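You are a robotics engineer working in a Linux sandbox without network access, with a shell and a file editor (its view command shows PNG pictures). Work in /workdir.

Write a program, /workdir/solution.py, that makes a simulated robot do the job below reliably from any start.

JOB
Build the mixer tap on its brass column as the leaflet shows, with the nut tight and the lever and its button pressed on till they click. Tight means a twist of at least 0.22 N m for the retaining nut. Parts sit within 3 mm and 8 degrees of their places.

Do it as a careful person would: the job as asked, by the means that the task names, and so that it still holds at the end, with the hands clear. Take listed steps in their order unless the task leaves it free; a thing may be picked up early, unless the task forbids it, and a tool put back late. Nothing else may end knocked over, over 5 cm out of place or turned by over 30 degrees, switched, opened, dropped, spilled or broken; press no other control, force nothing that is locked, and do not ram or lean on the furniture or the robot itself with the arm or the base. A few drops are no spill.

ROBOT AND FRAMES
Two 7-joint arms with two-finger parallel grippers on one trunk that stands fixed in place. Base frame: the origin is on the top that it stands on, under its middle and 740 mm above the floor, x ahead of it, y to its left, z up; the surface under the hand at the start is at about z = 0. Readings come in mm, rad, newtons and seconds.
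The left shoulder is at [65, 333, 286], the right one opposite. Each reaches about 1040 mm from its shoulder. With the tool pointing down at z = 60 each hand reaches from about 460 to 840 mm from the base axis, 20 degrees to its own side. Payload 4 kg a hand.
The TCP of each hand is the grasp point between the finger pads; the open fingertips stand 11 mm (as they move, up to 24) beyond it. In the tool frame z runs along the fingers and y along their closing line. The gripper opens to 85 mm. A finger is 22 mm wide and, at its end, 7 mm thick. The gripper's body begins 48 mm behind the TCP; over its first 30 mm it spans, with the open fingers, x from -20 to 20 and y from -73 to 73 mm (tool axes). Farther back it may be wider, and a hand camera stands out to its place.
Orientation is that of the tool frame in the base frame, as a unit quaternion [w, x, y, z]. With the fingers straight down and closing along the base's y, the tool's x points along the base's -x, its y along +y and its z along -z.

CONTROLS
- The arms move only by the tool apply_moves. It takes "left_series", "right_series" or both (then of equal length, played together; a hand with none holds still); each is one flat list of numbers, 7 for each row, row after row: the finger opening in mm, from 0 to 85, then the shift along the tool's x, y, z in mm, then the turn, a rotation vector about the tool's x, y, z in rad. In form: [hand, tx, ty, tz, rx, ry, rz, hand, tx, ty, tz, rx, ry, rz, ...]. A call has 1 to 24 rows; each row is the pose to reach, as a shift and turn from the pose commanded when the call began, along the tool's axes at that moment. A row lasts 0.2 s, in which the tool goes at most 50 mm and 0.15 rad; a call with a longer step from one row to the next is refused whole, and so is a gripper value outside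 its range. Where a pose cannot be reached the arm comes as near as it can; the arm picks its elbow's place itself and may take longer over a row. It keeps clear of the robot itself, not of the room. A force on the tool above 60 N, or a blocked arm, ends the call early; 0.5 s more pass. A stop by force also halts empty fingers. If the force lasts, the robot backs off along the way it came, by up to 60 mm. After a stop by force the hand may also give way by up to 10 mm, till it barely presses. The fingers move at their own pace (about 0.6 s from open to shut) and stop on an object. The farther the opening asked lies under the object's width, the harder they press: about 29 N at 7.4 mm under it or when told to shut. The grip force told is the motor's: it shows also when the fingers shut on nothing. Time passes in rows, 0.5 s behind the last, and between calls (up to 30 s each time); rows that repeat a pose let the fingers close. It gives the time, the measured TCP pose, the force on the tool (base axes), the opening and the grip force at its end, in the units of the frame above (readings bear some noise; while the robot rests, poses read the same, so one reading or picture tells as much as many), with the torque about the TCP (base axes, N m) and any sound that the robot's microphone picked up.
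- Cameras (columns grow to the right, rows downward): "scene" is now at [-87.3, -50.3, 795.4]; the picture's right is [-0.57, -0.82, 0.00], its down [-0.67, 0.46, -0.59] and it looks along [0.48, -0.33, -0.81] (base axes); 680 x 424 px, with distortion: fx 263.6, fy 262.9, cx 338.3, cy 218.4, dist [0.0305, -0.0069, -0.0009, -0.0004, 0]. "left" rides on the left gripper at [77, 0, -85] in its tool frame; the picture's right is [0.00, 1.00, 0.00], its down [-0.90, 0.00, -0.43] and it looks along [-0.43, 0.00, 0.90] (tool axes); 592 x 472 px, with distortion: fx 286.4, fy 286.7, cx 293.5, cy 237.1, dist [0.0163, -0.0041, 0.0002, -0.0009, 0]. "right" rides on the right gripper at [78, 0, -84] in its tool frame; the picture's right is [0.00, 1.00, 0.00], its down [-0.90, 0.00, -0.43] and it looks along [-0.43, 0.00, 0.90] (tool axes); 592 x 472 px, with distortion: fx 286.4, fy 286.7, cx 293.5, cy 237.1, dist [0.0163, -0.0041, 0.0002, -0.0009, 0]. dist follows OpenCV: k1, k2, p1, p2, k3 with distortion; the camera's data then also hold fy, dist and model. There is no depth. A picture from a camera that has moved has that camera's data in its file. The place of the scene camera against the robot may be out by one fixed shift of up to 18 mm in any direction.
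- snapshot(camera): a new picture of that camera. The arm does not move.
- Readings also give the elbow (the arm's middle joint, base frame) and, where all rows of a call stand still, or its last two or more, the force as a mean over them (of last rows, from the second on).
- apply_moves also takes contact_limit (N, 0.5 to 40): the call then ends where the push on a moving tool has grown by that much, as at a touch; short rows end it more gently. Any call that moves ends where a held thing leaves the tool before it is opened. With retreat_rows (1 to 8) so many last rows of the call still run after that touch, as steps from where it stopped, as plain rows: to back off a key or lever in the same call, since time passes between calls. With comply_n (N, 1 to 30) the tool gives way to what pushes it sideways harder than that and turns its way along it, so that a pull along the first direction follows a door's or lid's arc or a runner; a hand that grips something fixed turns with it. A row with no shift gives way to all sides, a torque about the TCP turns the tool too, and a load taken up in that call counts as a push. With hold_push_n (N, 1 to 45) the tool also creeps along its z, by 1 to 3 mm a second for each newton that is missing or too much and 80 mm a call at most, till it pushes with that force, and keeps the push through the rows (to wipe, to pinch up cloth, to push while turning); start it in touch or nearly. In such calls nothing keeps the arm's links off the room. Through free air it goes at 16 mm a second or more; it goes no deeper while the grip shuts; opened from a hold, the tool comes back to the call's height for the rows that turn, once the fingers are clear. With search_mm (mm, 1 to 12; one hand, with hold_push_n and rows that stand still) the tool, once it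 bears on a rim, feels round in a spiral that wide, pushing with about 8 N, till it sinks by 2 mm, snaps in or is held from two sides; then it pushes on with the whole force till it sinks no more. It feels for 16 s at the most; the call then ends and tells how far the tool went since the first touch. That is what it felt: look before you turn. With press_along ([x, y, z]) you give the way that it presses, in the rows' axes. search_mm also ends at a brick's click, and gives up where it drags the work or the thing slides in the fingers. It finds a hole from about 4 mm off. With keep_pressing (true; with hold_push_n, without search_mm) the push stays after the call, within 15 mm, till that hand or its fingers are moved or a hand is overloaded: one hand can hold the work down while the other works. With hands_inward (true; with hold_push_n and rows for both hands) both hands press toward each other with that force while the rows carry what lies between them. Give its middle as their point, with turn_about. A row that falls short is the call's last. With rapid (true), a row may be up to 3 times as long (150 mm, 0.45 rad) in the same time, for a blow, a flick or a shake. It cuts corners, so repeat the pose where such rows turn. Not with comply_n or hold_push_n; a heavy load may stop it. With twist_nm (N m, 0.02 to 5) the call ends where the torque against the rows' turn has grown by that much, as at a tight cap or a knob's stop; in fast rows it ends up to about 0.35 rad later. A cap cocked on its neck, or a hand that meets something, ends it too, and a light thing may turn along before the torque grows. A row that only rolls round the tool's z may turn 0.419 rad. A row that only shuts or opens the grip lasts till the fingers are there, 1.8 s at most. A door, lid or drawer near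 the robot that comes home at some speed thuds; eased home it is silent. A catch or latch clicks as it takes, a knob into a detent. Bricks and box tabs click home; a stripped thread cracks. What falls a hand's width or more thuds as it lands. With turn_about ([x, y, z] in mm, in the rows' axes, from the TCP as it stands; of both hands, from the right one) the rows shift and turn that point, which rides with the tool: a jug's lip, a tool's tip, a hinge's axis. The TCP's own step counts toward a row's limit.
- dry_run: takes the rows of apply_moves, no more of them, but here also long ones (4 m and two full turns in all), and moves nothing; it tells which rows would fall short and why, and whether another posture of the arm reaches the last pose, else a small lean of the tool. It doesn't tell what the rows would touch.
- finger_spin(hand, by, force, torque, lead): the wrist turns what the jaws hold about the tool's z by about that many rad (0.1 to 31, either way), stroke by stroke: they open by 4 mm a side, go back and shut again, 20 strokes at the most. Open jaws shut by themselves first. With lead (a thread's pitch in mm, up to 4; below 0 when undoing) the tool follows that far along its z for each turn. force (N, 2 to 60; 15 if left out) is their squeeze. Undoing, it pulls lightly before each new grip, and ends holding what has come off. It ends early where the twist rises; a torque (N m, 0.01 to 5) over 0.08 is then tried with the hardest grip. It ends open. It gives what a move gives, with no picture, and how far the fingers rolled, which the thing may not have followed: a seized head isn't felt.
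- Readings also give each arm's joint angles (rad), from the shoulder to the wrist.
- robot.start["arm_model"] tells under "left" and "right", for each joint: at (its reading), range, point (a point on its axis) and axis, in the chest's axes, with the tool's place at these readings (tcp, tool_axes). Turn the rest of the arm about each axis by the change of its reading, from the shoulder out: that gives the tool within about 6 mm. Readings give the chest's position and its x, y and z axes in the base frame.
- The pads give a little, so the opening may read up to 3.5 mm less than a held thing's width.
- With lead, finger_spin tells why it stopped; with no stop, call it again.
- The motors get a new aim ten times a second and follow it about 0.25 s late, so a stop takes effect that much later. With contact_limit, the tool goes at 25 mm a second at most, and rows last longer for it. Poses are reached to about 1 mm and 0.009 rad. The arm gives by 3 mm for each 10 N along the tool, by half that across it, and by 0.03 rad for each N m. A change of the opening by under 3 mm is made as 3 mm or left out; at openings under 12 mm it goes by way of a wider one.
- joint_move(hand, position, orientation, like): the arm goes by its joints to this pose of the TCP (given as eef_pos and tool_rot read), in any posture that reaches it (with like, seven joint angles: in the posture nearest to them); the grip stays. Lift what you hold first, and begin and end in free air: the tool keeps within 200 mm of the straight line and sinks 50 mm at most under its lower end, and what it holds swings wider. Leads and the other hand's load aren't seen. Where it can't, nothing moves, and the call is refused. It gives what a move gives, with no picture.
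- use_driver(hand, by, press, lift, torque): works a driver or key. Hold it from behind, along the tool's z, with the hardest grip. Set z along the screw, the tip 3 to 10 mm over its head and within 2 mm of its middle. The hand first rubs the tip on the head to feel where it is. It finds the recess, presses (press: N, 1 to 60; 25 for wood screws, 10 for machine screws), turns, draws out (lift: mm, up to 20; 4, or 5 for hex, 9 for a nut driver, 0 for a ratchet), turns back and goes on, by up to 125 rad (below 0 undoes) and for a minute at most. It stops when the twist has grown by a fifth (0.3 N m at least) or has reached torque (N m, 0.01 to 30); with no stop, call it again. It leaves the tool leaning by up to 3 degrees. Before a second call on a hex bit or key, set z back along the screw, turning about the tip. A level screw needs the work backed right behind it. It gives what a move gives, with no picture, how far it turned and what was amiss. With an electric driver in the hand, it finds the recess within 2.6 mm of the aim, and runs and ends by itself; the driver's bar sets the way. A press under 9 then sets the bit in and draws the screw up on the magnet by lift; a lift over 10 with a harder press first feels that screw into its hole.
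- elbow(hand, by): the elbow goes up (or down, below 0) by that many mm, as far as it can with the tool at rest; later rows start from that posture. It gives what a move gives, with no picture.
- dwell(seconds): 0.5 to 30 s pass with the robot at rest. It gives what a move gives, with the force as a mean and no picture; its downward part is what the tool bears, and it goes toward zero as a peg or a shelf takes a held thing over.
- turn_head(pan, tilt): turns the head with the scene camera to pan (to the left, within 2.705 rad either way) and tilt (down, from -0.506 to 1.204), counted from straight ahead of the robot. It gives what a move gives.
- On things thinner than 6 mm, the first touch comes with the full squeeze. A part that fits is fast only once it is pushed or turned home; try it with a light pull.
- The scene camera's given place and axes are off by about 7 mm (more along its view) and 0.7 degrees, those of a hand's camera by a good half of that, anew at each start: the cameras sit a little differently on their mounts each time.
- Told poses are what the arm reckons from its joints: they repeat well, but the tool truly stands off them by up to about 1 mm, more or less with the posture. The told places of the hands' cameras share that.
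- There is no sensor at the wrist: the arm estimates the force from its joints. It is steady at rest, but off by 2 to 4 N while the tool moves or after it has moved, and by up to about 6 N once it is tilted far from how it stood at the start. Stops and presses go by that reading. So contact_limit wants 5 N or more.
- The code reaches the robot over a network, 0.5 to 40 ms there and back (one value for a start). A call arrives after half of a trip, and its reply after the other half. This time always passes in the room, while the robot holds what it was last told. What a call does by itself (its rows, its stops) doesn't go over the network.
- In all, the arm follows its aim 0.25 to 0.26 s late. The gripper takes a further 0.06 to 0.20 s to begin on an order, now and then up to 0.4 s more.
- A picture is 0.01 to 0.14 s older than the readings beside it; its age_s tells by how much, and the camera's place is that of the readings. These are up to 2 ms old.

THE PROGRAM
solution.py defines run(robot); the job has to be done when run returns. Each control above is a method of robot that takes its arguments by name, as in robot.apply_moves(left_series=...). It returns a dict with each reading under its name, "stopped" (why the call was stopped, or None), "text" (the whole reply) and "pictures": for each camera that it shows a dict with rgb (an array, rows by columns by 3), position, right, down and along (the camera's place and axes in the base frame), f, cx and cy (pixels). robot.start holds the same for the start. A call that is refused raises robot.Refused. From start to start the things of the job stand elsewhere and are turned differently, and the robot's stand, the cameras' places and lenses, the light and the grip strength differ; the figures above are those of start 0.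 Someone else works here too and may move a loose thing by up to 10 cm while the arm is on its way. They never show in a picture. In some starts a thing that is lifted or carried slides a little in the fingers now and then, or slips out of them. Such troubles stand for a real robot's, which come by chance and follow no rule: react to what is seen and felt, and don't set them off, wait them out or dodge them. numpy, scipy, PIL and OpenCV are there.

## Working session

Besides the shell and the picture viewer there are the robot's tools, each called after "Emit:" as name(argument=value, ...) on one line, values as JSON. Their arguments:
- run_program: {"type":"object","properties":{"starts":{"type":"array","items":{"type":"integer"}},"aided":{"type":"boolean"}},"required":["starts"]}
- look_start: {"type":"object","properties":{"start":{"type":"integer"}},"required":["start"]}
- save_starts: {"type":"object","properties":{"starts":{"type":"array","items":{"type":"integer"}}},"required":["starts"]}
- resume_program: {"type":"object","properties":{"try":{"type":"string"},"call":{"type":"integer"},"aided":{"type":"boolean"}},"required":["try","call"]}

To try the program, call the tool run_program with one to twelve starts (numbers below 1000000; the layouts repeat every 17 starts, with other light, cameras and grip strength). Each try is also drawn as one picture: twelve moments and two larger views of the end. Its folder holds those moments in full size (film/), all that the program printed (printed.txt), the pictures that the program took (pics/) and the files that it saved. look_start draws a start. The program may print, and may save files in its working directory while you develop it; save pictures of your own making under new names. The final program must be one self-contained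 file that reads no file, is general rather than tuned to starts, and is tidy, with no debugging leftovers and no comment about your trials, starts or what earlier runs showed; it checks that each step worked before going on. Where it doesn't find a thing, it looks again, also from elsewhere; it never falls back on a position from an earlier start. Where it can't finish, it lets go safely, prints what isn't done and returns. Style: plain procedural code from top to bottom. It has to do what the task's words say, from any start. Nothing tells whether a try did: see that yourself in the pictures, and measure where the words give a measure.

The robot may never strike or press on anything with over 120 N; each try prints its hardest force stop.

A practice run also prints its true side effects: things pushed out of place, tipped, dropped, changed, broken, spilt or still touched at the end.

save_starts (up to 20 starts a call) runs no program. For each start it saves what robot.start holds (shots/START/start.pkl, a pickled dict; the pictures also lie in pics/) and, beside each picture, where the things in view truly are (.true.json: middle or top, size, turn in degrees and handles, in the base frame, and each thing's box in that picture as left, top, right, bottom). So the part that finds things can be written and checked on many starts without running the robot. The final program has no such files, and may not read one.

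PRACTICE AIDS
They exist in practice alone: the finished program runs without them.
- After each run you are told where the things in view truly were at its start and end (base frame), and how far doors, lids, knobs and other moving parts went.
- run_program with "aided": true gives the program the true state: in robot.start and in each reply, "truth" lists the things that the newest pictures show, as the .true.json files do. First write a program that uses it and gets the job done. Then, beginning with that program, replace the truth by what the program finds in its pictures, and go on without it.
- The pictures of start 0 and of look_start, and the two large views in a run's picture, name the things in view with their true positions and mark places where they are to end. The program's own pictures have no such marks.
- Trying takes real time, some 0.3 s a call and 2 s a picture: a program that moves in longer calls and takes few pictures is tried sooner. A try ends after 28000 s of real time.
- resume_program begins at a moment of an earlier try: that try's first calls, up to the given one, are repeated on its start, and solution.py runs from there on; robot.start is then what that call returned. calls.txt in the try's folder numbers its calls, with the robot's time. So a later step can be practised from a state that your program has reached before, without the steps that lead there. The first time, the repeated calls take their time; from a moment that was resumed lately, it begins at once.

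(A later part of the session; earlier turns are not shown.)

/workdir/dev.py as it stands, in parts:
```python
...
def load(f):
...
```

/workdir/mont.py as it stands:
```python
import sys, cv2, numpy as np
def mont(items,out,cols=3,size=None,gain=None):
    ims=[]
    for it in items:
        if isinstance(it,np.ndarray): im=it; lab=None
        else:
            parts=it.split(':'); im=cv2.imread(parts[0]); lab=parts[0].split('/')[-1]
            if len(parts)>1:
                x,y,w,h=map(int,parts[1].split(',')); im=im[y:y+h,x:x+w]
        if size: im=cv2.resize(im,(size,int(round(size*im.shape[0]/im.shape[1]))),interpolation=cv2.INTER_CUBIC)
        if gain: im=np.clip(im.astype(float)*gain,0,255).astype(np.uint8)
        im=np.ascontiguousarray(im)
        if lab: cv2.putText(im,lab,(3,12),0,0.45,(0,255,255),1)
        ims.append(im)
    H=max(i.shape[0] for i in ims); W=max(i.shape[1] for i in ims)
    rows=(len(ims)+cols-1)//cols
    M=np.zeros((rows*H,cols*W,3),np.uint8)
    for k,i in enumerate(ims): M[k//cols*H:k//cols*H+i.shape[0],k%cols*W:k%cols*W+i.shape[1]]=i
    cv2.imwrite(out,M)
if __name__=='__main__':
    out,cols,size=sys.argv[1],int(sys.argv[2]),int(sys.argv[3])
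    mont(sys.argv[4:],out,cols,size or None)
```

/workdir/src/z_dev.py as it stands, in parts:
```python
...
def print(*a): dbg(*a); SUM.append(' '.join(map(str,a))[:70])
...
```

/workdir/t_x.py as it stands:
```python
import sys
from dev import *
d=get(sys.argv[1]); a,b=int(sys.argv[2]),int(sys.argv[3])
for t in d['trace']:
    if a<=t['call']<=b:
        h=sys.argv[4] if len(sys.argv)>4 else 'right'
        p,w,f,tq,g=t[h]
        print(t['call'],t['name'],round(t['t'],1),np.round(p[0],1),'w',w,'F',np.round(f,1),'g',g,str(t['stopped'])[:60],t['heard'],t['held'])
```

```bash
cd /workdir && cat src/l_build.py
```

```text
# ---------------------------------------------------------------- building the tap

# The leaflet's steps: the part, the height of the tap when its turn comes, the height of its underside when it is on,
# and how much higher it may seem to come to rest (a part can sink in the fingers) without having caught on an edge.
STEPS = (("foot ring", 98, 20, 18), ("glide ring", 98, 32, 18), ("spout", 98, 40, 9), ("glide ring", 98, 82, 9),
         ("cartridge", 98, 82, 8), ("nut", 152, 95.5, 9), ("limiter ring", 152, 121, 4.5), ("dome", 152, 90, 12),
         ("lever", 152, 137.4, 7), ("button", 164.4, 160, 2.5))
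DEEPEST = 53.0                  # a ring that is let go here slides down by itself; deeper, the knuckles meet the column


def line_up_spout(goal, height):
    """Brings the hub upright over the column, by looking at it."""
    held = state["held"]
    for _ in range(3):
        before, held["pose"] = held["pose"], sight_hub()
        settle(held["hand"], *holding_at(goal, height))
        if np.linalg.norm(before[0] - held["pose"][0]) < 1.5:
            return


def spout_enters(goal, entry):
    """Lowers the spout over the column's top. Gives whether the hub came along, and did not tip up in the fingers."""
    if lower(goal, entry - 10):
        return False
    hub = compose(inverse(state["held"]["pose"]), sight_hub())
    dbg('  lag', round((hub[0] + 42 * hub[1][:, 2])[2] - 42, 1)) #DBG
    return (hub[0] + 42 * hub[1][:, 2])[2] < 42 + 4.5


def aims(name, goal):
    """Where to bring the part down, try after try, and how widely it may then feel round."""
    if name != "spout":
        return [(goal, 4), (goal, 7)]
    # A hub that catches on its tube's side still finds its way; on the far side it tips up and wedges.
    shifts = ((-0.4, 0, 0), (-1.4, 0, 0), (-0.9, 1.2, 0), (-0.9, -1.2, 0), (0.7, 0, 0))
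    return [(compose(goal, (np.array(shift), turn([0, -0.013, 0]))), 3) for shift in shifts]


def insert(name, goal, slack, slides):
    """Lowers the held part onto the tap, feeling its way where it catches. Gives whether it is on."""
    hand, entry, clicks = state["held"]["hand"], state["top"] - goal[0][2], state["clicks"]
    for aim, reach in aims(name, goal):
        aim = stress(name, aim) #DBG
        if name == "spout":
            line_up_spout(aim, entry + 14)
        settle(hand, *holding_at(aim, entry + 9))
        truth_hold(); maybe_drop_in(name, aim, entry) #DBG
        if name != "spout" or spout_enters(aim, entry):
            touched, before = lower(aim, 0 if slides else -8), np.inf
            dbg(' lowered', touched, round(height_over(goal), 1)) #DBG
            while touched and 2 < height_over(goal) < before - 1.5 and state["clicks"] == clicks:
                before = height_over(goal)
                feel(reach)
                dbg(' felt', round(height_over(goal), 1)) #DBG
                truth_hold() #DBG
            if height_over(goal) > slack: look(hand); tag('down', name) #DBG
            if state["clicks"] > clicks or (touched or slides) and height_over(goal) <= slack:
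                return True
        rise(hand, state["top"] + 14)
    return False


def put_on(name, seat, slack):
    """Takes the part and puts it on the tap."""
    if state["lost over tap"] and sits_on_tap(name, seat):
        return
    slides = seat < DEEPEST and name != "spout"
    depth = DEEPEST if slides else seat
    entry = state["top"] - depth
    goal = pick_up(name, seats(name, depth), entry + 14)
    hand = state["held"]["hand"]
    maybe_drop(name) #DBG
    travel(hand, *holding_at(goal, entry + (26 if name == "spout" else 16)))
    if not insert(name, goal, slack, slides):
        raise Trouble("the %s does not go on" % name)
    let_go(max(state["top"], seat + PARTS[name]["height"]) + 12, 40 * (name == "spout"))
    look(hand); tag('left', name) #DBG


def over_tap(height, opening):
    """The handiest hand, and its upright pose with the fingertips at this height on the column's axis."""
    yaws = bearing(state["front"][:, 0]) + np.arange(8) * np.pi / 4
    options = [(strain(hand, column + UP * 200, down(yaw)) + 0.5 * state["parked"][hand], hand, column, down(yaw))
               for (hand, column), yaw in product(state["column"].items(), yaws)]
    _, hand, column, axes = min(options, key=FIRST)
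    return hand, (column + UP * (height + fingertip(opening)), axes)


def tighten():
    """Screws the nut down till it is tight."""
    hand, tool = over_tap(103.5, 51)
    travel(hand, *raised(tool, 65), 66)
    if follow(hand, line(pose(hand), tool, 4), contact_limit=8):
        raise Trouble("the fingers did not get round the nut")
    settle(hand, *tool)
    stops = 0
    for torque in (0.33, 0.33, 0.33, 0.33, 0.27, 0.27, 0.27):
        reply = call("finger_spin", hand=hand, by=12.0, force=20, torque=torque, lead=0 if stops else 1.5)
        dbg(' spin', reply['stopped'], reply.get('fingers rolled'), reply.get('strokes'), round(pose(hand)[0][2] - tool[0][2], 1), reply['text'][:0]) #DBG
        state["nut turned"] += reply.get("fingers rolled", 0)
        stops = stops + 1 if reply["stopped"] and "torque" in reply["stopped"] else 0
        if stops == 2:
            break
    state["opening"][hand] = 66
    set_opening(hand, 66)
    rise(hand, state["top"] + 12)
    if stops < 2:
        raise Trouble("the nut did not get tight")
    if state["nut turned"] < 4 * np.pi:
        raise Trouble("the nut binds before it is down")


def press_home(name, top, force, clicks):
    """Presses on the part with shut fingertips till it has clicked."""
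    hand, tool = over_tap(top, 0)
    for push in (force, force + 10):
        if state["clicks"] > clicks:
            return
        travel(hand, *raised(tool, 25), 0)
        set_opening(hand, 0)
        follow(hand, line(pose(hand), raised(tool, -8), 2.5), contact_limit=6)
        dbg(' touch', round(pose(hand)[0][2] - tool[0][2], 1), state['clicks']) #DBG
        follow(hand, [pose(hand)] * 12, hold_push_n=push)
        dbg(' pressed', round(pose(hand)[0][2] - tool[0][2], 1), state['clicks']) #DBG
        rise(hand, top + 20)
    if state["clicks"] == clicks:
        raise Trouble("the %s did not click" % name)


def spout_yaw():
    """By how much the mounted spout is turned from the front, as a picture of its tube shows."""
    tube = np.array([[100, 0, 85.0], [148, 0, 101.0]])

    def placed(numbers, seen):
        return state["column"][seen["camera"]], turn(numbers[0] * UP) @ state["front"], None

    for distance in (330, 380, 430):
        view = look_at(state["plate"] + np.linspace(*tube, 8) @ state["front"].T + 25 * UP, distance)
        if view:
            tag('yaw', 'spout') #DBG
            (yaw,), met = max((fit([view], lambda eye: flanks(eye, *tube, 9, GREYER, 20), placed, [guess], (5, 3, 2))
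                               for guess in np.arange(-2, 2, 0.04)), key=itemgetter(1))
            dbg(' spout yaw', round(np.degrees(yaw), 1), round(met, 2), [t['yaw'] for t in view['truth'] or [] if 'swivel' in t['name']]) #DBG
            if met > 0.35:
                return yaw
            state["poor eyes"].append(camera_pose(view)[0])
    raise Trouble("the tube of the mounted spout cannot be made out")


def swing_spout(yaw):
    """Takes the mounted spout by its tube, which is turned this far from the front, and swings it back."""
    options, angles = [], np.linspace(yaw, 0, 3 + int(abs(yaw) / 0.08))
    for (hand, column), side, lean, roll in product(state["column"].items(), (0, np.pi), (-0.3, 0, 0.3),
                                                    np.arange(-0.8, 0.81, 0.2)):
        grip = backed((np.array([130, 0, 95]), turn([roll, 0, 0]) @ down(side, lean)), fingertip(21) - 11)
        arc = [compose((column, turn(angle * UP) @ state["front"]), grip) for angle in angles]
        cost = way_cost(hand, way_to(arc[-1]), hand_balls(50), True) + strain(hand, *arc[0])
        if np.isfinite(cost) and can_follow(hand, arc):
            options.append((cost, hand, arc))
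    if not options:
        raise Trouble("no hand can take the mounted spout")
    _, hand, arc = min(options, key=FIRST)
    travel(hand, *backed(arc[0], HOVER), 50)
    if not follow(hand, line(pose(hand), arc[0], 4), contact_limit=7):
        set_opening(hand, 0)
        follow(hand, arc + [arc[-1]], contact_limit=15)
        set_opening(hand, 50)
    go(hand, line(pose(hand), backed(pose(hand), 50), 12))
    rise(hand, 142)


def straighten_spout(tolerance):
    """Sees to it that the mounted spout points to the front."""
    for _ in range(4):
        yaw = spout_yaw()
        if abs(yaw) < tolerance:
            return
        swing_spout(yaw)
        tolerance = 0.03
    raise Trouble("the spout does not point to the front")


def sits_on_tap(name, seat):
    """Whether a picture from the side shows the part's colour where the part would cover the tap."""
    radius, height, angle = PARTS[name]["telltale"]
    middle, options = state["plate"] + (seat + height) * UP, []
    for hand, aside in product(state["column"], (-1.9, -1.6, -1.3, -1, 1, 1.3, 1.6, 1.9)):
        yaw = bearing(state["front"][:, 0]) + aside
        tool = (middle + 170 * (heading(yaw) + UP) - down(yaw, 0.45) @ CAMERA_PLACE, down(yaw, 0.45))
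        if good_for_looking(hand, tool):
            options.append((strain(hand, *tool), hand, yaw, tool))
    for _, hand, yaw, tool in sorted(options, key=FIRST):
        view = look_from(hand, tool)
        if view:
            tag('sits', name) #DBG
            yaws = yaw + np.add.outer([-angle, angle], np.linspace(-0.25, 0.25, 5)).ravel()
            pixels = project(view, [middle + radius * heading(each) for each in yaws])
            dbg(' sits', name, round(float(sample(likeness(view, PARTS[name]["tint"]), pixels).mean()), 2)) #DBG
            return sample(likeness(view, PARTS[name]["tint"]), pixels).mean() > 0.82
    raise Trouble("the tap cannot be seen from the side")


def recover():
    """Lifts the hands and stands a held part on the bench. A part that was lost may have upset others."""
    held = state["held"]
    state["upset"] |= bool(held)
    if held and lost():
        state["lost over tap"] = np.hypot(*(carried()[0] - state["plate"])[:2]) < 40
        state.update({"held": None, "views": [], "last seen": None})
        set_opening(held["hand"], approach_opening(held["name"], held["width"]))
    for hand in HANDS:
        if not state["parked"][hand]:
            tool = pose(hand)
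            if tool[0][2] < 100 and not held:
                follow(hand, line(tool, backed(tool, HOVER), 15))
            rise(hand, state["top"] + 14)
    if state["held"]:
        hand, grip = held["hand"], inverse(held["pose"])
        balls = hand_balls(approach_opening(held["name"], held["width"]))
        goals = free_places(held["name"])[hand]
        costs = [way_cost(hand, [raised(compose(goal, grip), z) for z in (2, 40, 100)], balls, True) for goal in goals]
        set_down(goals[np.argmin(costs)] if min(costs, default=np.inf) < np.inf else held["from"])


def keep_trying(tries, action, *arguments):
    """Does something; after a trouble it gets the hands clear and does it again."""
    for count in range(1, tries + 1):
        try:
            if count > 1:
                recover()
            return action(*arguments)
        except Trouble as trouble:
            if count == tries or isinstance(trouble, Missing):
                raise
            print("Trying again, since %s." % trouble)


def make_room():
    """Moves aside the parts that the spout would hang over, since a hand could hardly get them out from there."""
    for _ in range(6):
        if not state["views"]:
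            survey(320)
        known = {name: leads(name, state["views"])[:2] for name, *_ in STEPS[3:]}
        suspects = [(score, name, frame) for name in known for score, *frame in known[name]
                    if score > 0.6 * known[name][0][0] and spout_gap(part_balls(name, frame)) < 28]
        dbg(' room', [(round(float(s), 2), n, np.round(f[0])) for s, n, f in suspects]) #DBG
        if not suspects:
            return
        _, name, frame = max(suspects, key=FIRST)
        found = inspect(name, *frame)
        if found and spout_gap(part_balls(name, found[0])) < 32:
            state["last seen"] = found[0]
            set_down(pick_up(name, free_places(name), 100))
            state["views"] = []
        else:
            doubt(name, frame[0], 0.5)


def do_step(name, top, seat, slack):
    state.update({"top": top, "bad grips": [], "poor eyes": [], "lost over tap": False})
    if name == "spout":
        keep_trying(8, make_room)
    state["last seen"], clicks = None, state["clicks"]
    if PROBE: sits_on_tap(name, seat) #DBG
    keep_trying(12, put_on, name, seat, slack)
    if PROBE: sits_on_tap(name, seat) #DBG
    state["built"].append(name)
    state["top"] = max(top, seat + PARTS[name]["height"])
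    if name == "spout":
        keep_trying(3, straighten_spout, 0.02)
    if name == "nut":
        keep_trying(3, tighten)
    if name == "lever":
        keep_trying(2, press_home, name, 165.5, 26, clicks)
    if name == "button":
        keep_trying(2, press_home, name, 175, 14, clicks)
    dbg(' T built', [(t['name'], t['centre'], t['tilt']) for t in state.get('snap truth') or [] if t['name'] == RENAME.get(name, name)]) #DBG
    state["done"] += 1
```

```bash
cd /workdir && cat src/k_handle.py && python t_x.py 48_3423 128 146 left
```

```text
# ---------------------------------------------------------------- handling a part
# A hold is the part's pose in the tool's frame.

def hub_outline(eye):
    """The top face of the spout's hub, and its lower opening as it is seen through it."""
    opening = circle(23.3, 0, (0.3, 0.5, 1), count=96)
    through = opening[:, :2] + (eye[:2] - opening[:, :2]) * 42 / eye[2]
    face = [circle(22.5, 42, np.negative(GREYER)), circle(26.7, 42, GREYER)]
    return np.vstack(face + [opening[np.hypot(*through.T) < 21]])


def slid(hold, numbers):
    """The spout's hold after it has slid forward and up, tipped between the pads and spun about its tube."""
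    ahead = unit(np.cross([0, 1, 0], hold[1][:, 2]))
    shift = numbers[0] * ahead + numbers[1] * np.cross(ahead, [0, 1, 0])
    tip, spin = turn([0, numbers[2], 0]), turn(numbers[3] * unit(TUBE[1] - TUBE[0]))
    pads = UP * (fingertip(PARTS["spout"]["grip"][0]) - 13)
    return compose((pads + shift - tip @ pads, tip), compose(hold, (TUBE[0] - spin @ TUBE[0], spin)))


def sight_hub():
    """The spout's hold as a picture of its hub shows it; unchanged if the hub cannot be made out."""
    hold, view = state["held"]["pose"], look(state["held"]["hand"])
    tag('held', 'spout') #DBG
    numbers, met = fit([view], hub_outline, lambda values, _: (*compose(view["tool"], slid(hold, values)), None),
                       np.zeros(4), (20, 12, 8, 5, 3, 2, 2), (5, 5, 0.15, 0.15))
    dbg('  hub', np.round(numbers[:2], 1), np.round(np.degrees(numbers[2:]), 1), round(met, 2)) #DBG
    return slid(hold, numbers) if met > 0.25 else hold


def look_again(name, hand, grip, lying, view):
    """Brings the open hand near to its grip and measures the part once more. Gives the part's pose."""
    state["bad grips"].append((hand, compose(lying, grip)))
    travel(hand, *backed(compose(lying, grip), HOVER), approach_opening(name, PARTS[name]["grip"][0]))
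    state["bad grips"].pop()
    hover = look(hand)
    tag('hover', name) #DBG
    state["views"].append(hover)
    position, axes, met = measure(name, [hover], *lying, lying_freedom(name))
    dbg(' hover', np.round(position - lying[0], 1), round(met, 2)) #DBG
    least, farthest = (0.18, 10) if name == "spout" else (0.3, 6)
    if met < least or np.linalg.norm(position - lying[0]) > farthest:
        doubt(name, lying[0], 0.5)
        raise Trouble("the %s is no longer where it was" % name)
    if name in ("foot ring", "glide ring") and (footness([view, hover], position) > 0) != (name == "foot ring"):
        doubt(name, state.pop("last seen")[0])
        raise Trouble("that ring is not the %s" % name)
    lying = measure(name, [view, hover], position, axes, lying_freedom(name), (3, 2))[:2]
    truth_lying(name, lying) #DBG
    return lying


def take(name, hand, grip, lying, width, leeway):
    """Brings the fingers round the part, which they may miss by leeway, shuts them and lifts it."""
    aim = compose(lying, grip)
    stop = follow(hand, line(pose(hand), backed(aim, 45)) + line(backed(aim, 45), aim, 4), contact_limit=7)
    if stop and np.linalg.norm(pose(hand)[0] - aim[0]) > leeway:
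        state["bad grips"].append((hand, aim))
        raise Trouble("a finger met something beside the %s" % name)
    if not stop:
        settle(hand, *aim)
    shut = set_opening(hand, 0)
    tool = pose(hand)
    dbg(' shut', shut) #DBG
    if abs(shut - width) > leeway + width / 40:
        set_opening(hand, approach_opening(name, width))
        state["bad grips"].append((hand, tool))
        state["upset"] |= shut > 3
        raise Trouble("the fingers did not close on the %s as they should" % name)
    hold = inverse(grip)
    hold = (hold[0] - tool[1].T @ (tool[0] - aim[0]) * [1, 0, 1], hold[1])
    state["held"] = {"hand": hand, "name": name, "pose": hold, "width": shut, "from": lying}
    truth_hold() #DBG
    doubt(None, lying[0])
    go(hand, line(tool, backed(tool, 20), 7) + line(backed(tool, 20), backed(tool, HOVER), 20))


def holding_at(goal, height=0.0):
    """The tool's pose with the held part this high over a goal."""
    return compose(raised(goal, height), inverse(state["held"]["pose"]))


def carried():
    """The pose of the held part."""
    return compose(pose(state["held"]["hand"]), state["held"]["pose"])


def height_over(goal):
    return carried()[0][2] - goal[0][2]


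def lost():
    """Whether the fingers no longer hold the part."""
    held = state["held"]
    return abs(state["reply"][held["hand"] + "_width"] - held["width"]) > 4


def lower(goal, height, force=7):
    """Lowers the held part slowly to this height over a goal. Gives whether it met something on the way."""
    stop = follow(state["held"]["hand"], line(holding_at(goal, height_over(goal)), holding_at(goal, height), 1.7),
                  contact_limit=force)
    if lost():
        raise Trouble("the %s slipped out" % state["held"]["name"])
    return bool(stop)


def feel(reach):
    """Presses the held part, which bears on an edge, straight down and lets it feel round for the way in."""
    hand = state["held"]["hand"]
    tool = pose(hand)
    follow(hand, [tool] * 4, hold_push_n=10, search_mm=reach, press_along=(-tool[1][2]).tolist())
    dbg('  feel', np.round(pose(hand)[0] - tool[0], 1), str(state['reply']['stopped'])[:90]) #DBG
    if lost():
        raise Trouble("the %s slipped out" % state["held"]["name"])


def rise(hand, height):
    """Lifts the fingertips, and the underside of what they hold, to this height."""
    tool = pose(hand)
    climb = height + fingertip(state["opening"][hand]) + 8 - tool[0][2]
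    if state["held"] and state["held"]["hand"] == hand:
        climb = max(climb, height - carried()[0][2])
    if climb > 0:
        clear = raised(tool, min(climb, 15))
        go(hand, line(tool, clear, 8) + line(clear, raised(tool, climb), 25))


def let_go(height, back=0):
    """Opens the fingers, draws them this far back and lifts their tips to this height."""
    held = state["held"]
    set_opening(held["hand"], approach_opening(held["name"], held["width"]))
    state["held"] = None
    if back:
        go(held["hand"], line(pose(held["hand"]), backed(pose(held["hand"]), back), 8))
    rise(held["hand"], height)


def set_down(goal):
    """Stands the held part on the bench."""
    hand = state["held"]["hand"]
    travel(hand, *holding_at(goal, 70))
    go(hand, line(pose(hand), holding_at(goal, 35)))
    lower(goal, -15)
    state["last seen"] = (carried()[0] * [1, 1, 0] + goal[0] * UP, goal[1])
    state["doubts"] = [each for each in state["doubts"] if np.linalg.norm(each[1] - goal[0]) > 60]
    let_go(LOOSE_TOP, 60)
128 apply_moves 200.6 [ 76.2 112.5 153.5] w 69.2 F [-0.3  0.7 -0.6] g 0.0 None None None
130 apply_moves 205.2 [322.1 293.3 117.5] w 85.3 F [ 2.8 -0.4 -1.1] g 0.1 None None None
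133 apply_moves 210.7 [313.6 249.7 124.5] w 69.2 F [ 1.6  1.3 -0.7] g 0.1 None None None
134 apply_moves 212.3 [298.4 232.3  95.5] w 69.2 F [-0.5 -1.3  1.4] g 0.1 None None None
136 apply_moves 216.5 [298.1 233.3  22.3] w 69.6 F [ 2.2 -0.8  5.9] g 1.6 None None None
137 apply_moves 217.5 [298.2 233.1  22. ] w 70.0 F [ 2.3 -0.5  8.6] g 2.6 None None None
138 apply_moves 218.4 [297.8 233.5  22. ] w 70.4 F [ 3.1  0.7 12.3] g 3.7 None None None
139 apply_moves 219.4 [297.9 233.3  22.1] w 70.8 F [ 2.3  1.8 15.9] g 5.1 None None None
140 apply_moves 220.5 [298.9 232.1  23.8] w 29.3 F [1.5 1.4 2.2] g 0.0 stopped in row 1 (left hand): the force on the tool passed i None None
141 apply_moves 221.9 [298.8 232.2  23.8] w 69.6 F [1.4 0.1 0.5] g 0.0 None None None
142 apply_moves 223.6 [298.8 232.2  98.6] w 69.6 F [ 0.3  0.2 -0.8] g 0.0 None None None
143 apply_moves 224.8 [299.1 231.7 137.1] w 69.6 F [1.1 0.7 0.6] g 0.1 None None None
145 apply_moves 227.2 [272.5 173.3 120.3] w 85.3 F [1.9 1.  0.6] g 0.0 None None None
```

```bash
cd /workdir && cat src/c_move.py src/a_head.py && grep -n "" runs/048_start3423/log.txt | sed -n 1,70p
```

```text
def call(name, **arguments):
    """Uses one control of the robot and keeps its reply."""
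    try:
        reply = getattr(state["robot"], name)(**arguments)
    except state["robot"].Refused as refusal:
        raise Trouble("%s was refused: %s" % (name, refusal))
    if "t" in reply:
        state["reply"] = reply
    if "snap" in str(reply.get("heard")):
        state["clicks"] += 1
    trace(name, reply) #DBG
    return reply


def series(hand, start, poses, opening):
    """The rows that take the tool from a start through these poses."""
    position, axes = start
    rows, twist = [], np.zeros(3)
    for row_position, row_axes in poses:
        short = rotvec(axes.T @ row_axes)
        long = short - 2 * np.pi * short / max(np.linalg.norm(short), 1e-9)
        twist = long if np.linalg.norm(long - twist) < np.linalg.norm(short - twist) else short
        rows.append([opening, *(axes.T @ (row_position - position)), *twist])
    return {hand + "_series": [float(number) for row in rows for number in row]}


def follow(hand, poses, opening=None, **options):
    """Plays a list of tool poses, in as many calls as it takes. Returns why it was stopped, or None."""
    if opening is not None:
        state["opening"][hand] = opening
    start = pose(hand)
    for first in range(0, len(poses), 20):
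        chunk = poses[first:first + 20]
        reply = call("apply_moves", **series(hand, start, chunk, state["opening"][hand]), **options)
        if reply["stopped"]:
            return reply["stopped"]
        start = chunk[-1]
    return None


def line(start, end, step=35.0):
    """Poses along the straight way from one pose to another, a row apart."""
    twist = rotvec(start[1].T @ end[1])
    count = int(np.ceil(max(np.linalg.norm(end[0] - start[0]) / step, np.linalg.norm(twist) / 0.13, 1)))
    return [(start[0] + (end[0] - start[0]) * part, start[1] @ turn(twist * part))
            for part in np.arange(1, count + 1) / count]


def go(hand, poses, opening=None):
    """Follows poses on which nothing is to be met."""
    stop = follow(hand, poses, opening)
    if stop:
        raise Trouble("the %s arm was stopped on its way: %s" % (hand, stop))


def settle(hand, position, axes):
    """Asks for a pose until the arm has truly come to it."""
    for _ in range(3):
        here, tool = pose(hand)
        if np.linalg.norm(here - position) < 0.4 and np.linalg.norm(rotvec(axes @ tool.T)) < 0.006:
            return
        go(hand, line((here, tool), (position, axes), 10) + [(position, axes)])


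def set_opening(hand, opening):
    follow(hand, [pose(hand)] * 3, opening)
    return state["reply"][hand + "_width"]


def reposture(hand, position, axes):
    """Goes to a pose by the joints, ending with the elbow up."""
    x, y, z, w = Rotation.from_matrix(axes).as_quat()
    angles = posture(hand, position, axes)
    if angles is None:
        raise Trouble("the %s arm cannot reach %s" % (hand, np.round(position)))
    call("joint_move", hand=hand, position=position.tolist(), orientation=[w, x, y, z], like=angles.tolist())


def polar(hand, position, axes):
    """A pose as wrist place (from the shoulder), roll against the arm's plane, and the remaining lean."""
    reach = position - WRIST * axes[:, 2] - shoulder(hand)
    lean = np.cross(-UP, axes[:, 2])
    lean = lean * np.arccos(np.clip(-axes[2, 2], -1, 1)) / max(np.linalg.norm(lean), 1e-9)
    yaw = bearing((turn(-lean) @ axes)[:, 0])
    return reach, wrap(yaw - bearing(reach)), turn(-yaw * UP) @ lean


def swing(hand, start, end):
    """Poses from start to end that keep the wrist off the shoulder and the last joint off its stop."""
    (reach0, roll0, lean0), (reach1, roll1, lean1) = polar(hand, *start), polar(hand, *end)
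    if np.linalg.norm(start[0] - pose(hand)[0]) < 400 and abs(roll0) > 2.2:
        told = joints(hand)[6] * (1 if hand == "right" else -1)
        roll0 = told + wrap(roll0 - told) if abs(told) > 1.6 else roll0
    radius0, radius1 = np.hypot(*reach0[:2]), np.hypot(*reach1[:2])
    dense = []
    for part in np.linspace(0, 1, 300):
        azimuth = bearing(reach0) + part * (bearing(reach1) - bearing(reach0))
        chord = reach0 + part * (reach1 - reach0)
        radius = max(chord @ heading(azimuth), min(radius0 + part * (radius1 - radius0), 300))
        yaw = azimuth + roll0 + part * (roll1 - roll0)
        axes = turn(yaw * UP) @ turn(lean0 + part * (lean1 - lean0)) @ down(0)
        dense.append((shoulder(hand) + radius * heading(azimuth) + chord[2] * UP + WRIST * axes[:, 2], axes))
    poses, last = [], dense[0]
    for here in dense[1:-1]:
        if np.linalg.norm(here[0] - last[0]) > 32 or np.linalg.norm(rotvec(last[1].T @ here[1])) > 0.115:
            poses.append(here)
            last = here
    return poses + [end]


def in_reach(hand, poses):
    """Asks the robot whether the arm can follow these poses from where it is."""
    picks = np.unique(np.linspace(0, len(poses) - 1, 24).round().astype(int))
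    try:
        reply = call("dry_run", **series(hand, pose(hand), [poses[i] for i in picks], state["opening"][hand]))
    except Trouble:
        dbg('REFUSED') #DBG
        return False
    if "fall short" in reply["text"]: dbg(reply['text'][:200]) #DBG
    return "fall short" not in reply["text"]
"""Builds the mixer tap on its brass column. Lengths are in mm, angles in rad, forces in N."""
from functools import lru_cache
from itertools import islice, product
from operator import itemgetter

import cv2
import numpy as np
from scipy.spatial.transform import Rotation

HANDS = ("left", "right")
UP = np.array([0.0, 0.0, 1.0])
WRIST = 309.5                   # from the wrist's middle to the TCP
UPPER_ARM, FOREARM = 420.8, 314.3
FIRST = itemgetter(0)           # options and findings are tuples that begin with their cost or score

state = {}                      # the robot, its last reply and all that has been found out


class Trouble(Exception):
    """A step did not work out."""


class Missing(Trouble):
    """A part is nowhere to be seen."""


class View(dict):
    """A picture and its camera's data; it is hashable so that what is worked out from it can be kept for a while."""
    __hash__ = object.__hash__


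# ---------------------------------------------------------------- geometry

def turn(vector):
    return Rotation.from_rotvec(np.asarray(vector, float)).as_matrix()


def rotvec(matrix):
    return Rotation.from_matrix(matrix).as_rotvec()


def unit(vector):
    return np.asarray(vector, float) / np.linalg.norm(vector)


def wrap(angle):
    return (angle + np.pi) % (2 * np.pi) - np.pi


def heading(angle):
    return np.array([np.cos(angle), np.sin(angle), 0.0])


def bearing(vector):
    return float(np.arctan2(vector[1], vector[0]))


def tilt_of(axes):
    return float(np.arccos(np.clip(axes[2, 2], -1, 1)))


def compose(outer, inner):
    """A pose (position and axes) given within another one."""
    return outer[0] + outer[1] @ inner[0], outer[1] @ inner[1]


def inverse(frame):
    return -frame[1].T @ frame[0], frame[1].T


def raised(frame, height):
    return frame[0] + height * UP, frame[1]


def backed(tool, distance):
    return tool[0] - distance * tool[1][:, 2], tool[1]


def down(yaw, lean=0.0):
    """Tool axes with the fingers down and the camera toward yaw; lean tips the wrist toward the camera."""
    return turn(yaw * UP) @ turn([0, lean, 0]) @ np.diag([1.0, -1.0, -1.0])

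1:plate 3.0 [405.   82.5  20. ]
2:cal left 7 [384.9  66.3   0. ] 0.95 [-3.9 -1.7 -3.5]
3:cal right 7 [384.1  65.6   0. ] 0.96 [-3.4 -2.  -2.1]
4:== foot ring call 109 t 167.1 q3 0.852
5: inspect foot ring [ 437. -123.    0.] ['0.48 [ 438. -121.]']
6: plan right True 0.8 tilt 0.0 [-0.  0. 21.]
7: hover [1.7 0.4 0. ] 0.48
8: footness [-1.3 -2.1 -1.9 -2.8] -7.2
9:Trying again, since that ring is not the foot ring.
10: inspect foot ring [ 24. 166.   0.] ['0.53 [ 21. 166.]']
11: plan left True 5.3 tilt 0.5 [ 3. -3. 24.]
12: hover [ 4.9 -1.9 -0. ] 0.65
13: footness [-2.7 -2.3 -2.4 -2.8] -8.0
14:Trying again, since that ring is not the foot ring.
15: inspect foot ring [297. 234.   0.] ['0.80 [298. 233.]']
16: plan left True 1.1 tilt 0.0 [-0. -0. 21.]
17: hover [-0.2  0.4 -0. ] 0.92
18: footness [0.8 1.5 2.6 2.6] 6.3
19:  T lying [0.  0.9 0. ] tilt 0 0 
20:  STOP 140 apply_moves stopped in row 1 (left hand): the force on the tool passed its limit at 60 N (the readings are from after the stop); the
21: shut 29.3
22:Trying again, since the fingers did not close on the foot ring as they should.
23: study foot ring [298. 233.   6.] 33
24:  T near [240.0, 272.0, 6.0] 0 -12.0
25: standing spout [267. 274.  27.] 0.08
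26: standing spout [274. 147.  27.] 0.04
27: poses [(0.06, 0.3), (0.13, 1.6), (0.06, 2.9)]
28: study foot ring [297. 234.   6.] 37
29:  T near [240.0, 272.0, 6.0] 0 -12.0
30: standing spout [263. 279.  26.] 0.07
31: standing spout [274. 146.  27.] 0.03
32: poses [(0.08, 0.9), (0.08, 1.6), (0.08, 2.3)]
33: study foot ring [239. 273.   6.] 41
34:  T near [240.0, 272.0, 6.0] 0 -12.0
35: standing foot ring [240. 273.   0.] 0.87
36: plan left True 2.6 tilt 0.3 [ 1.  0. 23.]
37: hover [-0.3 -0.4  0. ] 0.89
38: footness [1.5 0.3 3.  2.2] 5.8
39:  T lying [-0.7  0.6  0.1] tilt 0 0 
40: shut 58.0
41:  T hold [0.3 0.5 0.1] tilt 0 0 
42:DROP foot ring tilt 0.22 [263. 276. 106.] call 193
43:  HEARD 194 thud
44:Trying again, since it was dropped on purpose.
45:Trying again, since apply_moves was refused: -38.0 is not a number from 0 to 85.
46:Trying again, since apply_moves was refused: -38.0 is not a number from 0 to 85.
47:Trying again, since apply_moves was refused: -38.0 is not a number from 0 to 85.
48:Trying again, since apply_moves was refused: -38.0 is not a number from 0 to 85.
49:Trying again, since apply_moves was refused: -38.0 is not a number from 0 to 85.
50:Trying again, since apply_moves was refused: -38.0 is not a number from 0 to 85.
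51:Trying again, since apply_moves was refused: -38.0 is not a number from 0 to 85.
52:Giving up, since apply_moves was refused: -38.0 is not a number from 0 to 85.
53:Not done: foot ring, glide ring, spout, glide ring, cartridge, nut, limiter ring, dome, lever, button.
54:While leaving, apply_moves was refused: -38.0 is not a number from 0 to 85.
55:REFUSED
56:joint move left [390. 330. 330.]
57:REFUSED
58:While leaving, apply_moves was refused: -38.0 is not a number from 0 to 85.
59:calls 196 pics 46 q3 0.88 t 318.1 real 419 cpu 30 MB 277
```

```bash
cd /workdir && cat src/g_parts.py src/j_grasp.py && cat show.py
```

```text
# ---------------------------------------------------------------- the parts
# A part's frame has its origin under the middle of its round body, z up its axis and x toward its tube, lug or handle.
# tint: the ranges of its redness, blueness and perhaps brightness
# face: the inner radius, outer radius and height of its top face
# grip: its width between the fingers, and how high over its underside the fingertips stay
# telltale: the radius, height and angle off the line of sight at which it shows its tint when it is on the tap

GREY, BRASS, RED = ((0.1, 0.38), (-0.17, 0.3), (-0.75, 9)), ((0.11, 0.48), (-3, -0.06)), ((0.62, 3), (-1, 0.6))
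BLUE, TEAL = ((-3, 0.15), (0.38, 2)), ((-3, -0.13), (0.03, 0.6))
PARTS = {
    "foot ring": dict(tint=GREY, face=(22.7, 28, 11), radius=28.5, height=12, grip=(57, 1.5), telltale=(25, 12, 1.5)),
    "glide ring": dict(tint=GREY, face=(22.5, 28, 7.5), radius=28, height=8, grip=(56, 1.5), telltale=(22.5, 5, 0.3)),
    "spout": dict(tint=GREY, face=(22.7, 27.3, 42), radius=26.5, height=42, grip=(21, None), telltale=(25, 42, 1.5)),
    "cartridge": dict(tint=BLUE, face=(0, 20, 22), radius=17.5, height=70, grip=(9, 49), telltale=(17.5, 30, 0.3)),
    "nut": dict(tint=BRASS, face=(0, 25, 26), radius=25.5, height=30, grip=(51, 8), telltale=(22, 16, 0.3)),
    "limiter ring": dict(tint=RED, face=(12, 16.5, 8), radius=16.5, height=9, grip=(33, 1.5), telltale=(12, 5.5, 0.3)),
    "dome": dict(tint=GREY, face=(18.4, 26, 42), radius=29, height=43, grip=(58, 12), telltale=(23, 41, 1.1)),
    "lever": dict(tint=GREY, face=(0, 20, 28), radius=21, height=28, grip=(42, 6), telltale=(17, 28, 1.5)),
    "button": dict(tint=TEAL, face=(0, 9, 13), radius=9, height=15, grip=(18, 5), telltale=(9, 10, 0.3)),
}
KEYED = ("spout", "cartridge", "lever")
LIGHTER, DARKER, GREYER, BLUER = (1, 0.5, 1, 2), (-1, -0.5, -1, -2), (0, 0, 0, 1), (0, 0, 0, 0, 1)
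TUBE = np.array([[40, 0, 25.0], [140, 0, 63.0]])
SPOUT_TIP = 0.23                # how far the spout tips forward when it stands on the bench
HANDLE = np.array([[30, 0, 23.5], [88, 0, 32.5]])


def outline_of(name, eye, keyed=True):
    """The edges of a part that can be seen from a place in its own frame."""
    if name == "foot ring":
        rows = [circle(22.7, 10.9, DARKER), circle(27.7, 11.3, LIGHTER)]
    elif name == "glide ring":
        rows = [circle(22.5, 7.2, DARKER), circle(28.3, 7.6, LIGHTER)]
    elif name == "spout":
        rows = [flanks(eye, *TUBE, 9, GREYER, 20)]
        if eye[2] > 42 + 0.5 * np.hypot(*eye[:2]):
            rows += [circle(22.5, 42, np.negative(GREYER)), circle(26.7, 42, GREYER)]
        else:
            rows += [drum(eye, 26, 0, 42, GREYER), flanks(eye, (161, 0, 31), (161, 0, 54), 10, GREYER, 8)]
    elif name == "cartridge":
        stem = [(4.3, -4.3, 69.6), (4.3, 4.3, 69.6), (-4.3, 4.3, 69.6), (-4.3, -4.3, 69.6)]
        lug = [(18, -3, 30), (21.4, -3, 30), (21.4, 3, 30), (18, 3, 30)]
        body, neck = drum(eye, 17.5, 0, 35.5, BLUER), drum(eye, 11.6, 35.5, 46.5, np.negative(BLUER))
        before_body = behind(neck[:, :3], 2 * neck[:, :3].mean(axis=0) - eye, 17, 0, 35.5)
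        rows = [body[~behind(body[:, :3], eye, 13, 35, 47) & ~behind(body[:, :3], eye, 7, 35, 70)],
                neck[before_body & ~behind(neck[:, :3], eye, 7, 35, 70)]]
        if keyed:
            lug = np.vstack([stroke(lug[i], lug[i + 1], LIGHTER, 5)[1:-1] for i in range(3)])
            rows += [lug[~behind(lug[:, :3], eye, 17, 0, 35)]]
            rows += [stroke(stem[i - 1], stem[i], LIGHTER, 5)[1:-1] for i in range(4)]
    elif name == "nut":
        rows = [circle(12.4, 29.4, (-1, -0.7, 0)), circle(25.5, 29.5, (1, 0.3, -0.3))]
    elif name == "limiter ring":
        rows = [circle(11.9, 7.8, (-1, 0.3, 0)), circle(16.9, 8, (1, -0.3, -0.2))]
    elif name == "dome":
        rows = [circle(18.4, 43, DARKER), circle(27.4, 38.9, LIGHTER)]
    elif name == "lever":
        rows = [circle(5.8, 28, DARKER, count=24), circle(20.5, 27.3, (1, 0, 1), count=36),
                stroke(HANDLE[0] - [0, 9.1, 0], HANDLE[1] - [0, 8.3, 0], (0.4, 0.2, 0.4, 2), 16),
                stroke(HANDLE[1] + [0, 8.3, 0], HANDLE[0] + [0, 9.1, 0], (0.4, 0.2, 0.4, 2), 16)]
    else:
        head, stub = drum(eye, 8.8, 5, 13.5, (-1, 0, 1)), drum(eye, 5, 0, 5, (-1, 0, 1))
        rows = [head[~behind(2 * head[:, :3] - eye, eye, 4.8, 0, 4.9)],
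                stub[~behind(2 * stub[:, :3] - eye, eye, 9, 4.8, 13.7)]]
    return np.vstack(rows)


@lru_cache(3)
def likeness(view, tint):
    """Per pixel, from 0 to 1: how well its colour matches a tint."""
    light, red, blue = colours(view).transpose(2, 0, 1)
    inside = [np.minimum(value - low, high - value) / blur + 0.5
              for value, (low, high), blur in zip((red, blue - 0.2 * light, light), tint, (0.08, 0.12, 0.3))]
    return np.clip(inside, 0, 1).prod(axis=0)


def spot(view, tint, face, x_range, y_range):
    """Scores (up to 1) and places of the round faces of this colour and size that the view shows."""
    inner, outer, height = face
    points = ground(x_range, y_range, 2.0, height)
    seen = in_sight(view, points)
    flat = sample(likeness(view, tint), project(view, points)) * seen
    x, y = np.meshgrid(*[np.arange(-40, 41, 2.0)] * 2, indexing="ij")
    radius, sector = np.hypot(x, y), np.floor(np.arctan2(y, x) / np.pi * 2 + 0.5) % 4

    def mean(image, mask):
        return cv2.filter2D(image, -1, (mask / mask.sum()).astype(np.float32), borderType=cv2.BORDER_CONSTANT)

    band = (radius >= inner) & (radius <= outer)
    arcs = np.array([mean(flat, band & (sector == k)) for k in range(4)])
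    beside = mean(flat, (radius > outer + 4) & (radius < outer + 11))
    if inner:
        beside = np.maximum(beside, mean(flat, radius < inner - 3))
    score = (arcs.mean(axis=0) + arcs.min(axis=0)) / 2 - beside
    score *= mean(seen.astype(np.float32), radius < outer + 6) > 0.9
    return [(float(score[index]), points[index] * [1, 1, 0]) for index in peaks(score, 8, 0.15)[:8]]


# ---------------------------------------------------------------- choosing a grip

HOVER = 75.0                    # how far from its grip the hand stops to look again


def grips(name):
    """Tool poses in the part's frame that hold it well, each with a cost."""
    width, low = PARTS[name]["grip"]
    found = []
    if name == "spout":
        along = unit(TUBE[1] - TUBE[0])
        rolls, leans = np.arange(-1.2, 1.21, 0.2), (-0.2, 0, 0.2, 0.4, 0.6)
        for far, roll, lean, yaw in product((20, 35, 50, 65), rolls, leans, (np.pi, 0)):
            axes = turn(along * roll) @ turn([0, -lean, 0]) @ down(yaw)
            position = TUBE[0] + along * far - axes[:, 2] * (fingertip(width) - 13)
            up, _, ahead = (np.array([-27, 0, 42]) - position - axes @ CAMERA_PLACE) @ axes @ turn([0, -CAMERA_TILT, 0])
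            found.append((abs(far - 25) / 25 + 6 * (yaw == 0) + 2 * (up > 0.8 * ahead), (position, axes)))
        return found
    yaws = {"cartridge": np.arange(4) * np.pi / 2,
            "lever": np.add.outer([0, np.pi], np.arange(-0.5, 0.6, 0.25)).ravel()}.get(name, np.arange(24) * np.pi / 12)
    for yaw, lean in product(yaws, np.arange(-0.8, 0.81, 0.1)):
        axes, aside = down(yaw, lean), np.clip(15 * lean, -6, 6)
        tips = UP * (low + (11 - abs(aside)) * abs(np.sin(lean))) - axes[:, 0] * aside
        found.append((abs(np.sin(yaw)) * (name == "lever"), (tips - axes[:, 2] * fingertip(width), axes)))
    return found


def approach_opening(name, width):
    return width + (16.0 if name == "spout" else 12.0)


def way_cost(hand, way, balls, with_tap):
    """What it costs the tool to come along these poses, from the last to the first: in strain, tilt and nearness."""
    cost = strain(hand, *way[0]) + 0.5 * min(strain(hand, *way[-1]), 20) + 4 * tilt_of(-way[0][1])
    if not np.isfinite(cost) or (balls_at(balls, way[:1])[0, :, 2] - balls[:, 3]).min() < 0:
        return np.inf
    room = clearance(balls, way, with_tap)
    return cost + max(14 - room, 0) / 3 if room > 1 else np.inf


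def can_follow(hand, way):
    """Whether the arm, coming from above with its elbow up, gets to both ends of a way and keeps off the wall."""
    angles = [posture(hand, *tool) for tool in (way[0], way[-1])]
    if any(each is None or abs(each[6]) > 2.9 for each in angles):
        return False
    top = raised(way[-1], max(350 - way[-1][0][2], 0))
    above = posture(hand, *top)
    if above is None:
        top, above = way[-1], angles[1]
    return abs(above[6] - angles[0][6]) < np.pi and elbow_clear(hand, above, line(top, way[0]))


def way_to(tool):
    """The poses by which the hand comes to a grip, from the last to the first."""
    way = [backed(tool, distance) for distance in (0, 20, 45, HOVER)]
    return way + [raised(way[-1], height) for height in (30, 70)]


def crowding(gap, balls, way):
    """What it costs to come so near to other loose things."""
    room = gap(balls_at(balls, way), balls[:, 3]).min(axis=0)
    return np.clip(8 - room, 0, 20).sum() / 25 + np.clip(8 - room.min(), 0, 12) / 3


def ways_in(name, lying, candidates, balls, pitch):
    """Cost, hand, grip and way for each of these grips that a hand can come to, the cheapest first."""
    gap = clutter(state["views"], lying[0], part_balls(name, lying), pitch)
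    options = []
    for hand, (cost, grip) in product(state["column"], candidates):
        way = way_to(compose(lying, grip))
        cost += way_cost(hand, way, balls, True)
        if np.isfinite(cost):
            cost += crowding(gap, balls, way) + max(8 - clearance(part_balls(name, inverse(grip)), way[1:]), 0)
            cost += 5 * (1 - in_the_open(way[3][0] + way[3][1] @ CAMERA_PLACE, landmarks(name, lying)).mean())
            cost += sum(likeness_cost(tool, way[0]) for other, tool in state["bad grips"] if other == hand)
            options.append((cost, hand, grip, way))
    return sorted(options, key=FIRST)


def choose_grip(name, lying, goals, height):
    """The cheapest hand, grip and goal, or None. The part is to come down to one of its goals from this height."""
    balls = hand_balls(approach_opening(name, PARTS[name]["grip"][0]))
    best = (np.inf, None)
    for cost, hand, grip, way in ways_in(name, lying, grips(name), balls, 3):
        if cost > best[0]:
            break
        ways = [([raised(compose(goal, grip), part * height) for part in (0, 0.3, 1)], goal) for goal in goals[hand]]
        ends = [(cost + way_cost(hand, end, balls, False), end, goal) for end, goal in ways]
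        for total, end, goal in sorted(ends, key=FIRST)[:3]:
            if total < best[0] and can_follow(hand, way) and can_follow(hand, end):
                best = (total, (hand, grip, goal))
    state['dbg_cost'] = best[0] #DBG
    return best[1]


def likeness_cost(bad, tool):
    """What it costs to be like a grip that has failed: in the whole pose, or just in the wrist's place."""
    alike = np.linalg.norm(bad[0] - tool[0]) < 12 and np.linalg.norm(rotvec(bad[1].T @ tool[1])) < 0.45
    return 5 * alike + 1 * (np.linalg.norm(backed(bad, WRIST)[0] - backed(tool, WRIST)[0]) < 50)


def seats(name, height):
    """For each hand, the poses that the part may have on the column."""
    yaws = [0] if name in KEYED else np.arange(16) * np.pi / 8
    return {hand: [(column + height * UP, turn(yaw * UP) @ state["front"]) for yaw in yaws]
            for hand, column in state["column"].items()}


def spout_gap(balls):
    """How far these balls lie, seen from above, from the line that the tube of the mounted spout takes."""
    x, y, _ = ((balls[:, :3] - state["plate"]) @ state["front"]).T
    return (np.hypot(x - np.clip(x, 40, 161), y) - balls[:, 3]).min()


def bench_room():
    """Points on the handy part of the bench, and how far round each of them it is bare."""
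    points = ground((150, 480), (state["plate"][1] - 480, state["plate"][1] + 480), 10, 4)
    bare_bench = np.all([seen_empty(state["views"], points + height * UP) for height in (0, 18, 36)], axis=0)
    bare_bench &= (gaps(points + 70 * UP) > 30) & (gaps(points) > 5)
    return points, 10 * cv2.distanceTransform(np.pad(bare_bench, 1).astype(np.uint8), cv2.DIST_L2, 5)[1:-1, 1:-1]


def free_places(name):
    """For each hand, poses in which the part can stand on a bare piece of the bench, handy for the next grip."""
    points, room = bench_room()
    tilts = [np.eye(3)]
    if name == "spout":         # one that is let go half rolled over falls upright
        tilts = [turn([0, SPOUT_TIP, 0]) @ turn([roll, 0, 0]) for roll in (-0.5, 0, 0.5)]
    places = {hand: [] for hand in state["column"]}
    for hand, yaw in product(places, np.arange(12) * np.pi / 6):
        options = []
        for place in points[::3, ::3][room[::3, ::3] > 35] * [1, 1, 0]:
            balls = part_balls(name, (place, turn(yaw * UP)))
            cells = np.clip(np.round((balls[:, :2] - points[0, 0, :2]) / 10).astype(int), 0, np.array(room.shape) - 1)
            spare = (room[cells[:, 0], cells[:, 1]] - balls[:, 3]).min()
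            toward = shoulder(hand) - place
            awry = abs(wrap(yaw - bearing(toward))) * (name in KEYED)
            if spare > 12 and awry < 2.1 and (name == "spout" or spout_gap(balls) > 55):
                options.append((abs(np.hypot(*toward[:2]) - 340) / 40 + max(50 - spare, 0) / 10, place))
        if options:
            _, place = min(options, key=FIRST)
            places[hand] += [(place + UP * 26 * np.hypot(*tilt[2, :2]), turn(yaw * UP) @ tilt) for tilt in tilts]
    return places
exec(open('dev.py').read())
# usage: show.py run cols size [substring ...]
d=load(glob.glob(f'runs/{sys.argv[1]}*/data.pkl')[0]); ims=[]
for i,v in enumerate(d['log']):
    if len(sys.argv)>4 and not any((s.isdigit() and int(s)==i) or (not s.isdigit() and s in v['tag']) for s in sys.argv[4:]): continue
    im=bgr(v); cv2.putText(im,f"{i} {v['tag']}",(5,22),0,0.8,(0,255,255),2); ims.append(im)
mont(ims,'v/a.png',int(sys.argv[2]),int(sys.argv[3]))
```

```bash
cd /workdir && grep -n "def fingertip" -A6 src/*.py && python - <<'E'
exec(open('dev.py').read())
d=load(glob.glob('runs/048_start3423/data.pkl')[0])
for i,v in enumerate(d['log']):
    if 128<=v['call']<=160: print(i,v['call'],v['tag'],[(t['name'],t['centre'],t['tilt']) for t in v['truth'] or [] if np.hypot(t['centre'][0]-280,t['centre'][1]-250)<140])
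E
grep -n "" runs/048_start3423/calls.txt | sed -n 134,143p | cut -c1-400
```

```text
src/b_arm.py:18:def fingertip(opening):
src/b_arm.py-19-    """How far the fingertips stand beyond the TCP."""
src/b_arm.py-20-    return float(np.interp(opening, [0, 25, 45, 65, 85], [24.1, 23.9, 21.7, 17.6, 10.8]))
src/b_arm.py-21-
src/b_arm.py-22-
src/b_arm.py-23-def forward(hand, angles):
src/b_arm.py-24-    """Tool position and axes, and the joints' points and axes, for seven joint angles."""
31 131 foot ring inspect [('foot ring', [298.0, 232.0, 6.0], 0), ('mixer cartridge', [261.0, 150.0, 35.0], 0)]
32 135 foot ring hover [('foot ring', [298.0, 232.0, 6.0], 0), ('mixer cartridge', [261.0, 150.0, 35.0], 0)]
33 146 foot ring study [('foot ring', [240.0, 272.0, 6.0], 0), ('mixer cartridge', [261.0, 150.0, 35.0], 0)]
34 149 foot ring study [('foot ring', [240.0, 272.0, 6.0], 0), ('mixer cartridge', [261.0, 150.0, 35.0], 0)]
35 152 foot ring study [('foot ring', [240.0, 272.0, 6.0], 0), ('mixer cartridge', [261.0, 150.0, 35.0], 0)]
36 156 foot ring study [('foot ring', [240.0, 272.0, 6.0], 0), ('mixer cartridge', [261.0, 150.0, 35.0], 0)]
37 159 foot ring study [('foot ring', [240.0, 272.0, 6.0], 0), ('mixer cartridge', [261.0, 150.0, 35.0], 0)]
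134:134 212.3 s apply_moves
135:135 212.3 s snapshot
136:136 216.5 s apply_moves
137:137 217.5 s apply_moves
138:138 218.4 s apply_moves
139:139 219.4 s apply_moves
140:140 220.5 s apply_moves
141:141 221.9 s apply_moves
142:142 223.6 s apply_moves
143:143 224.8 s apply_moves
```

```bash
cd /workdir && python show.py 048_start3423 2 1400 31 32 33 34
```

```text
(no output)
```

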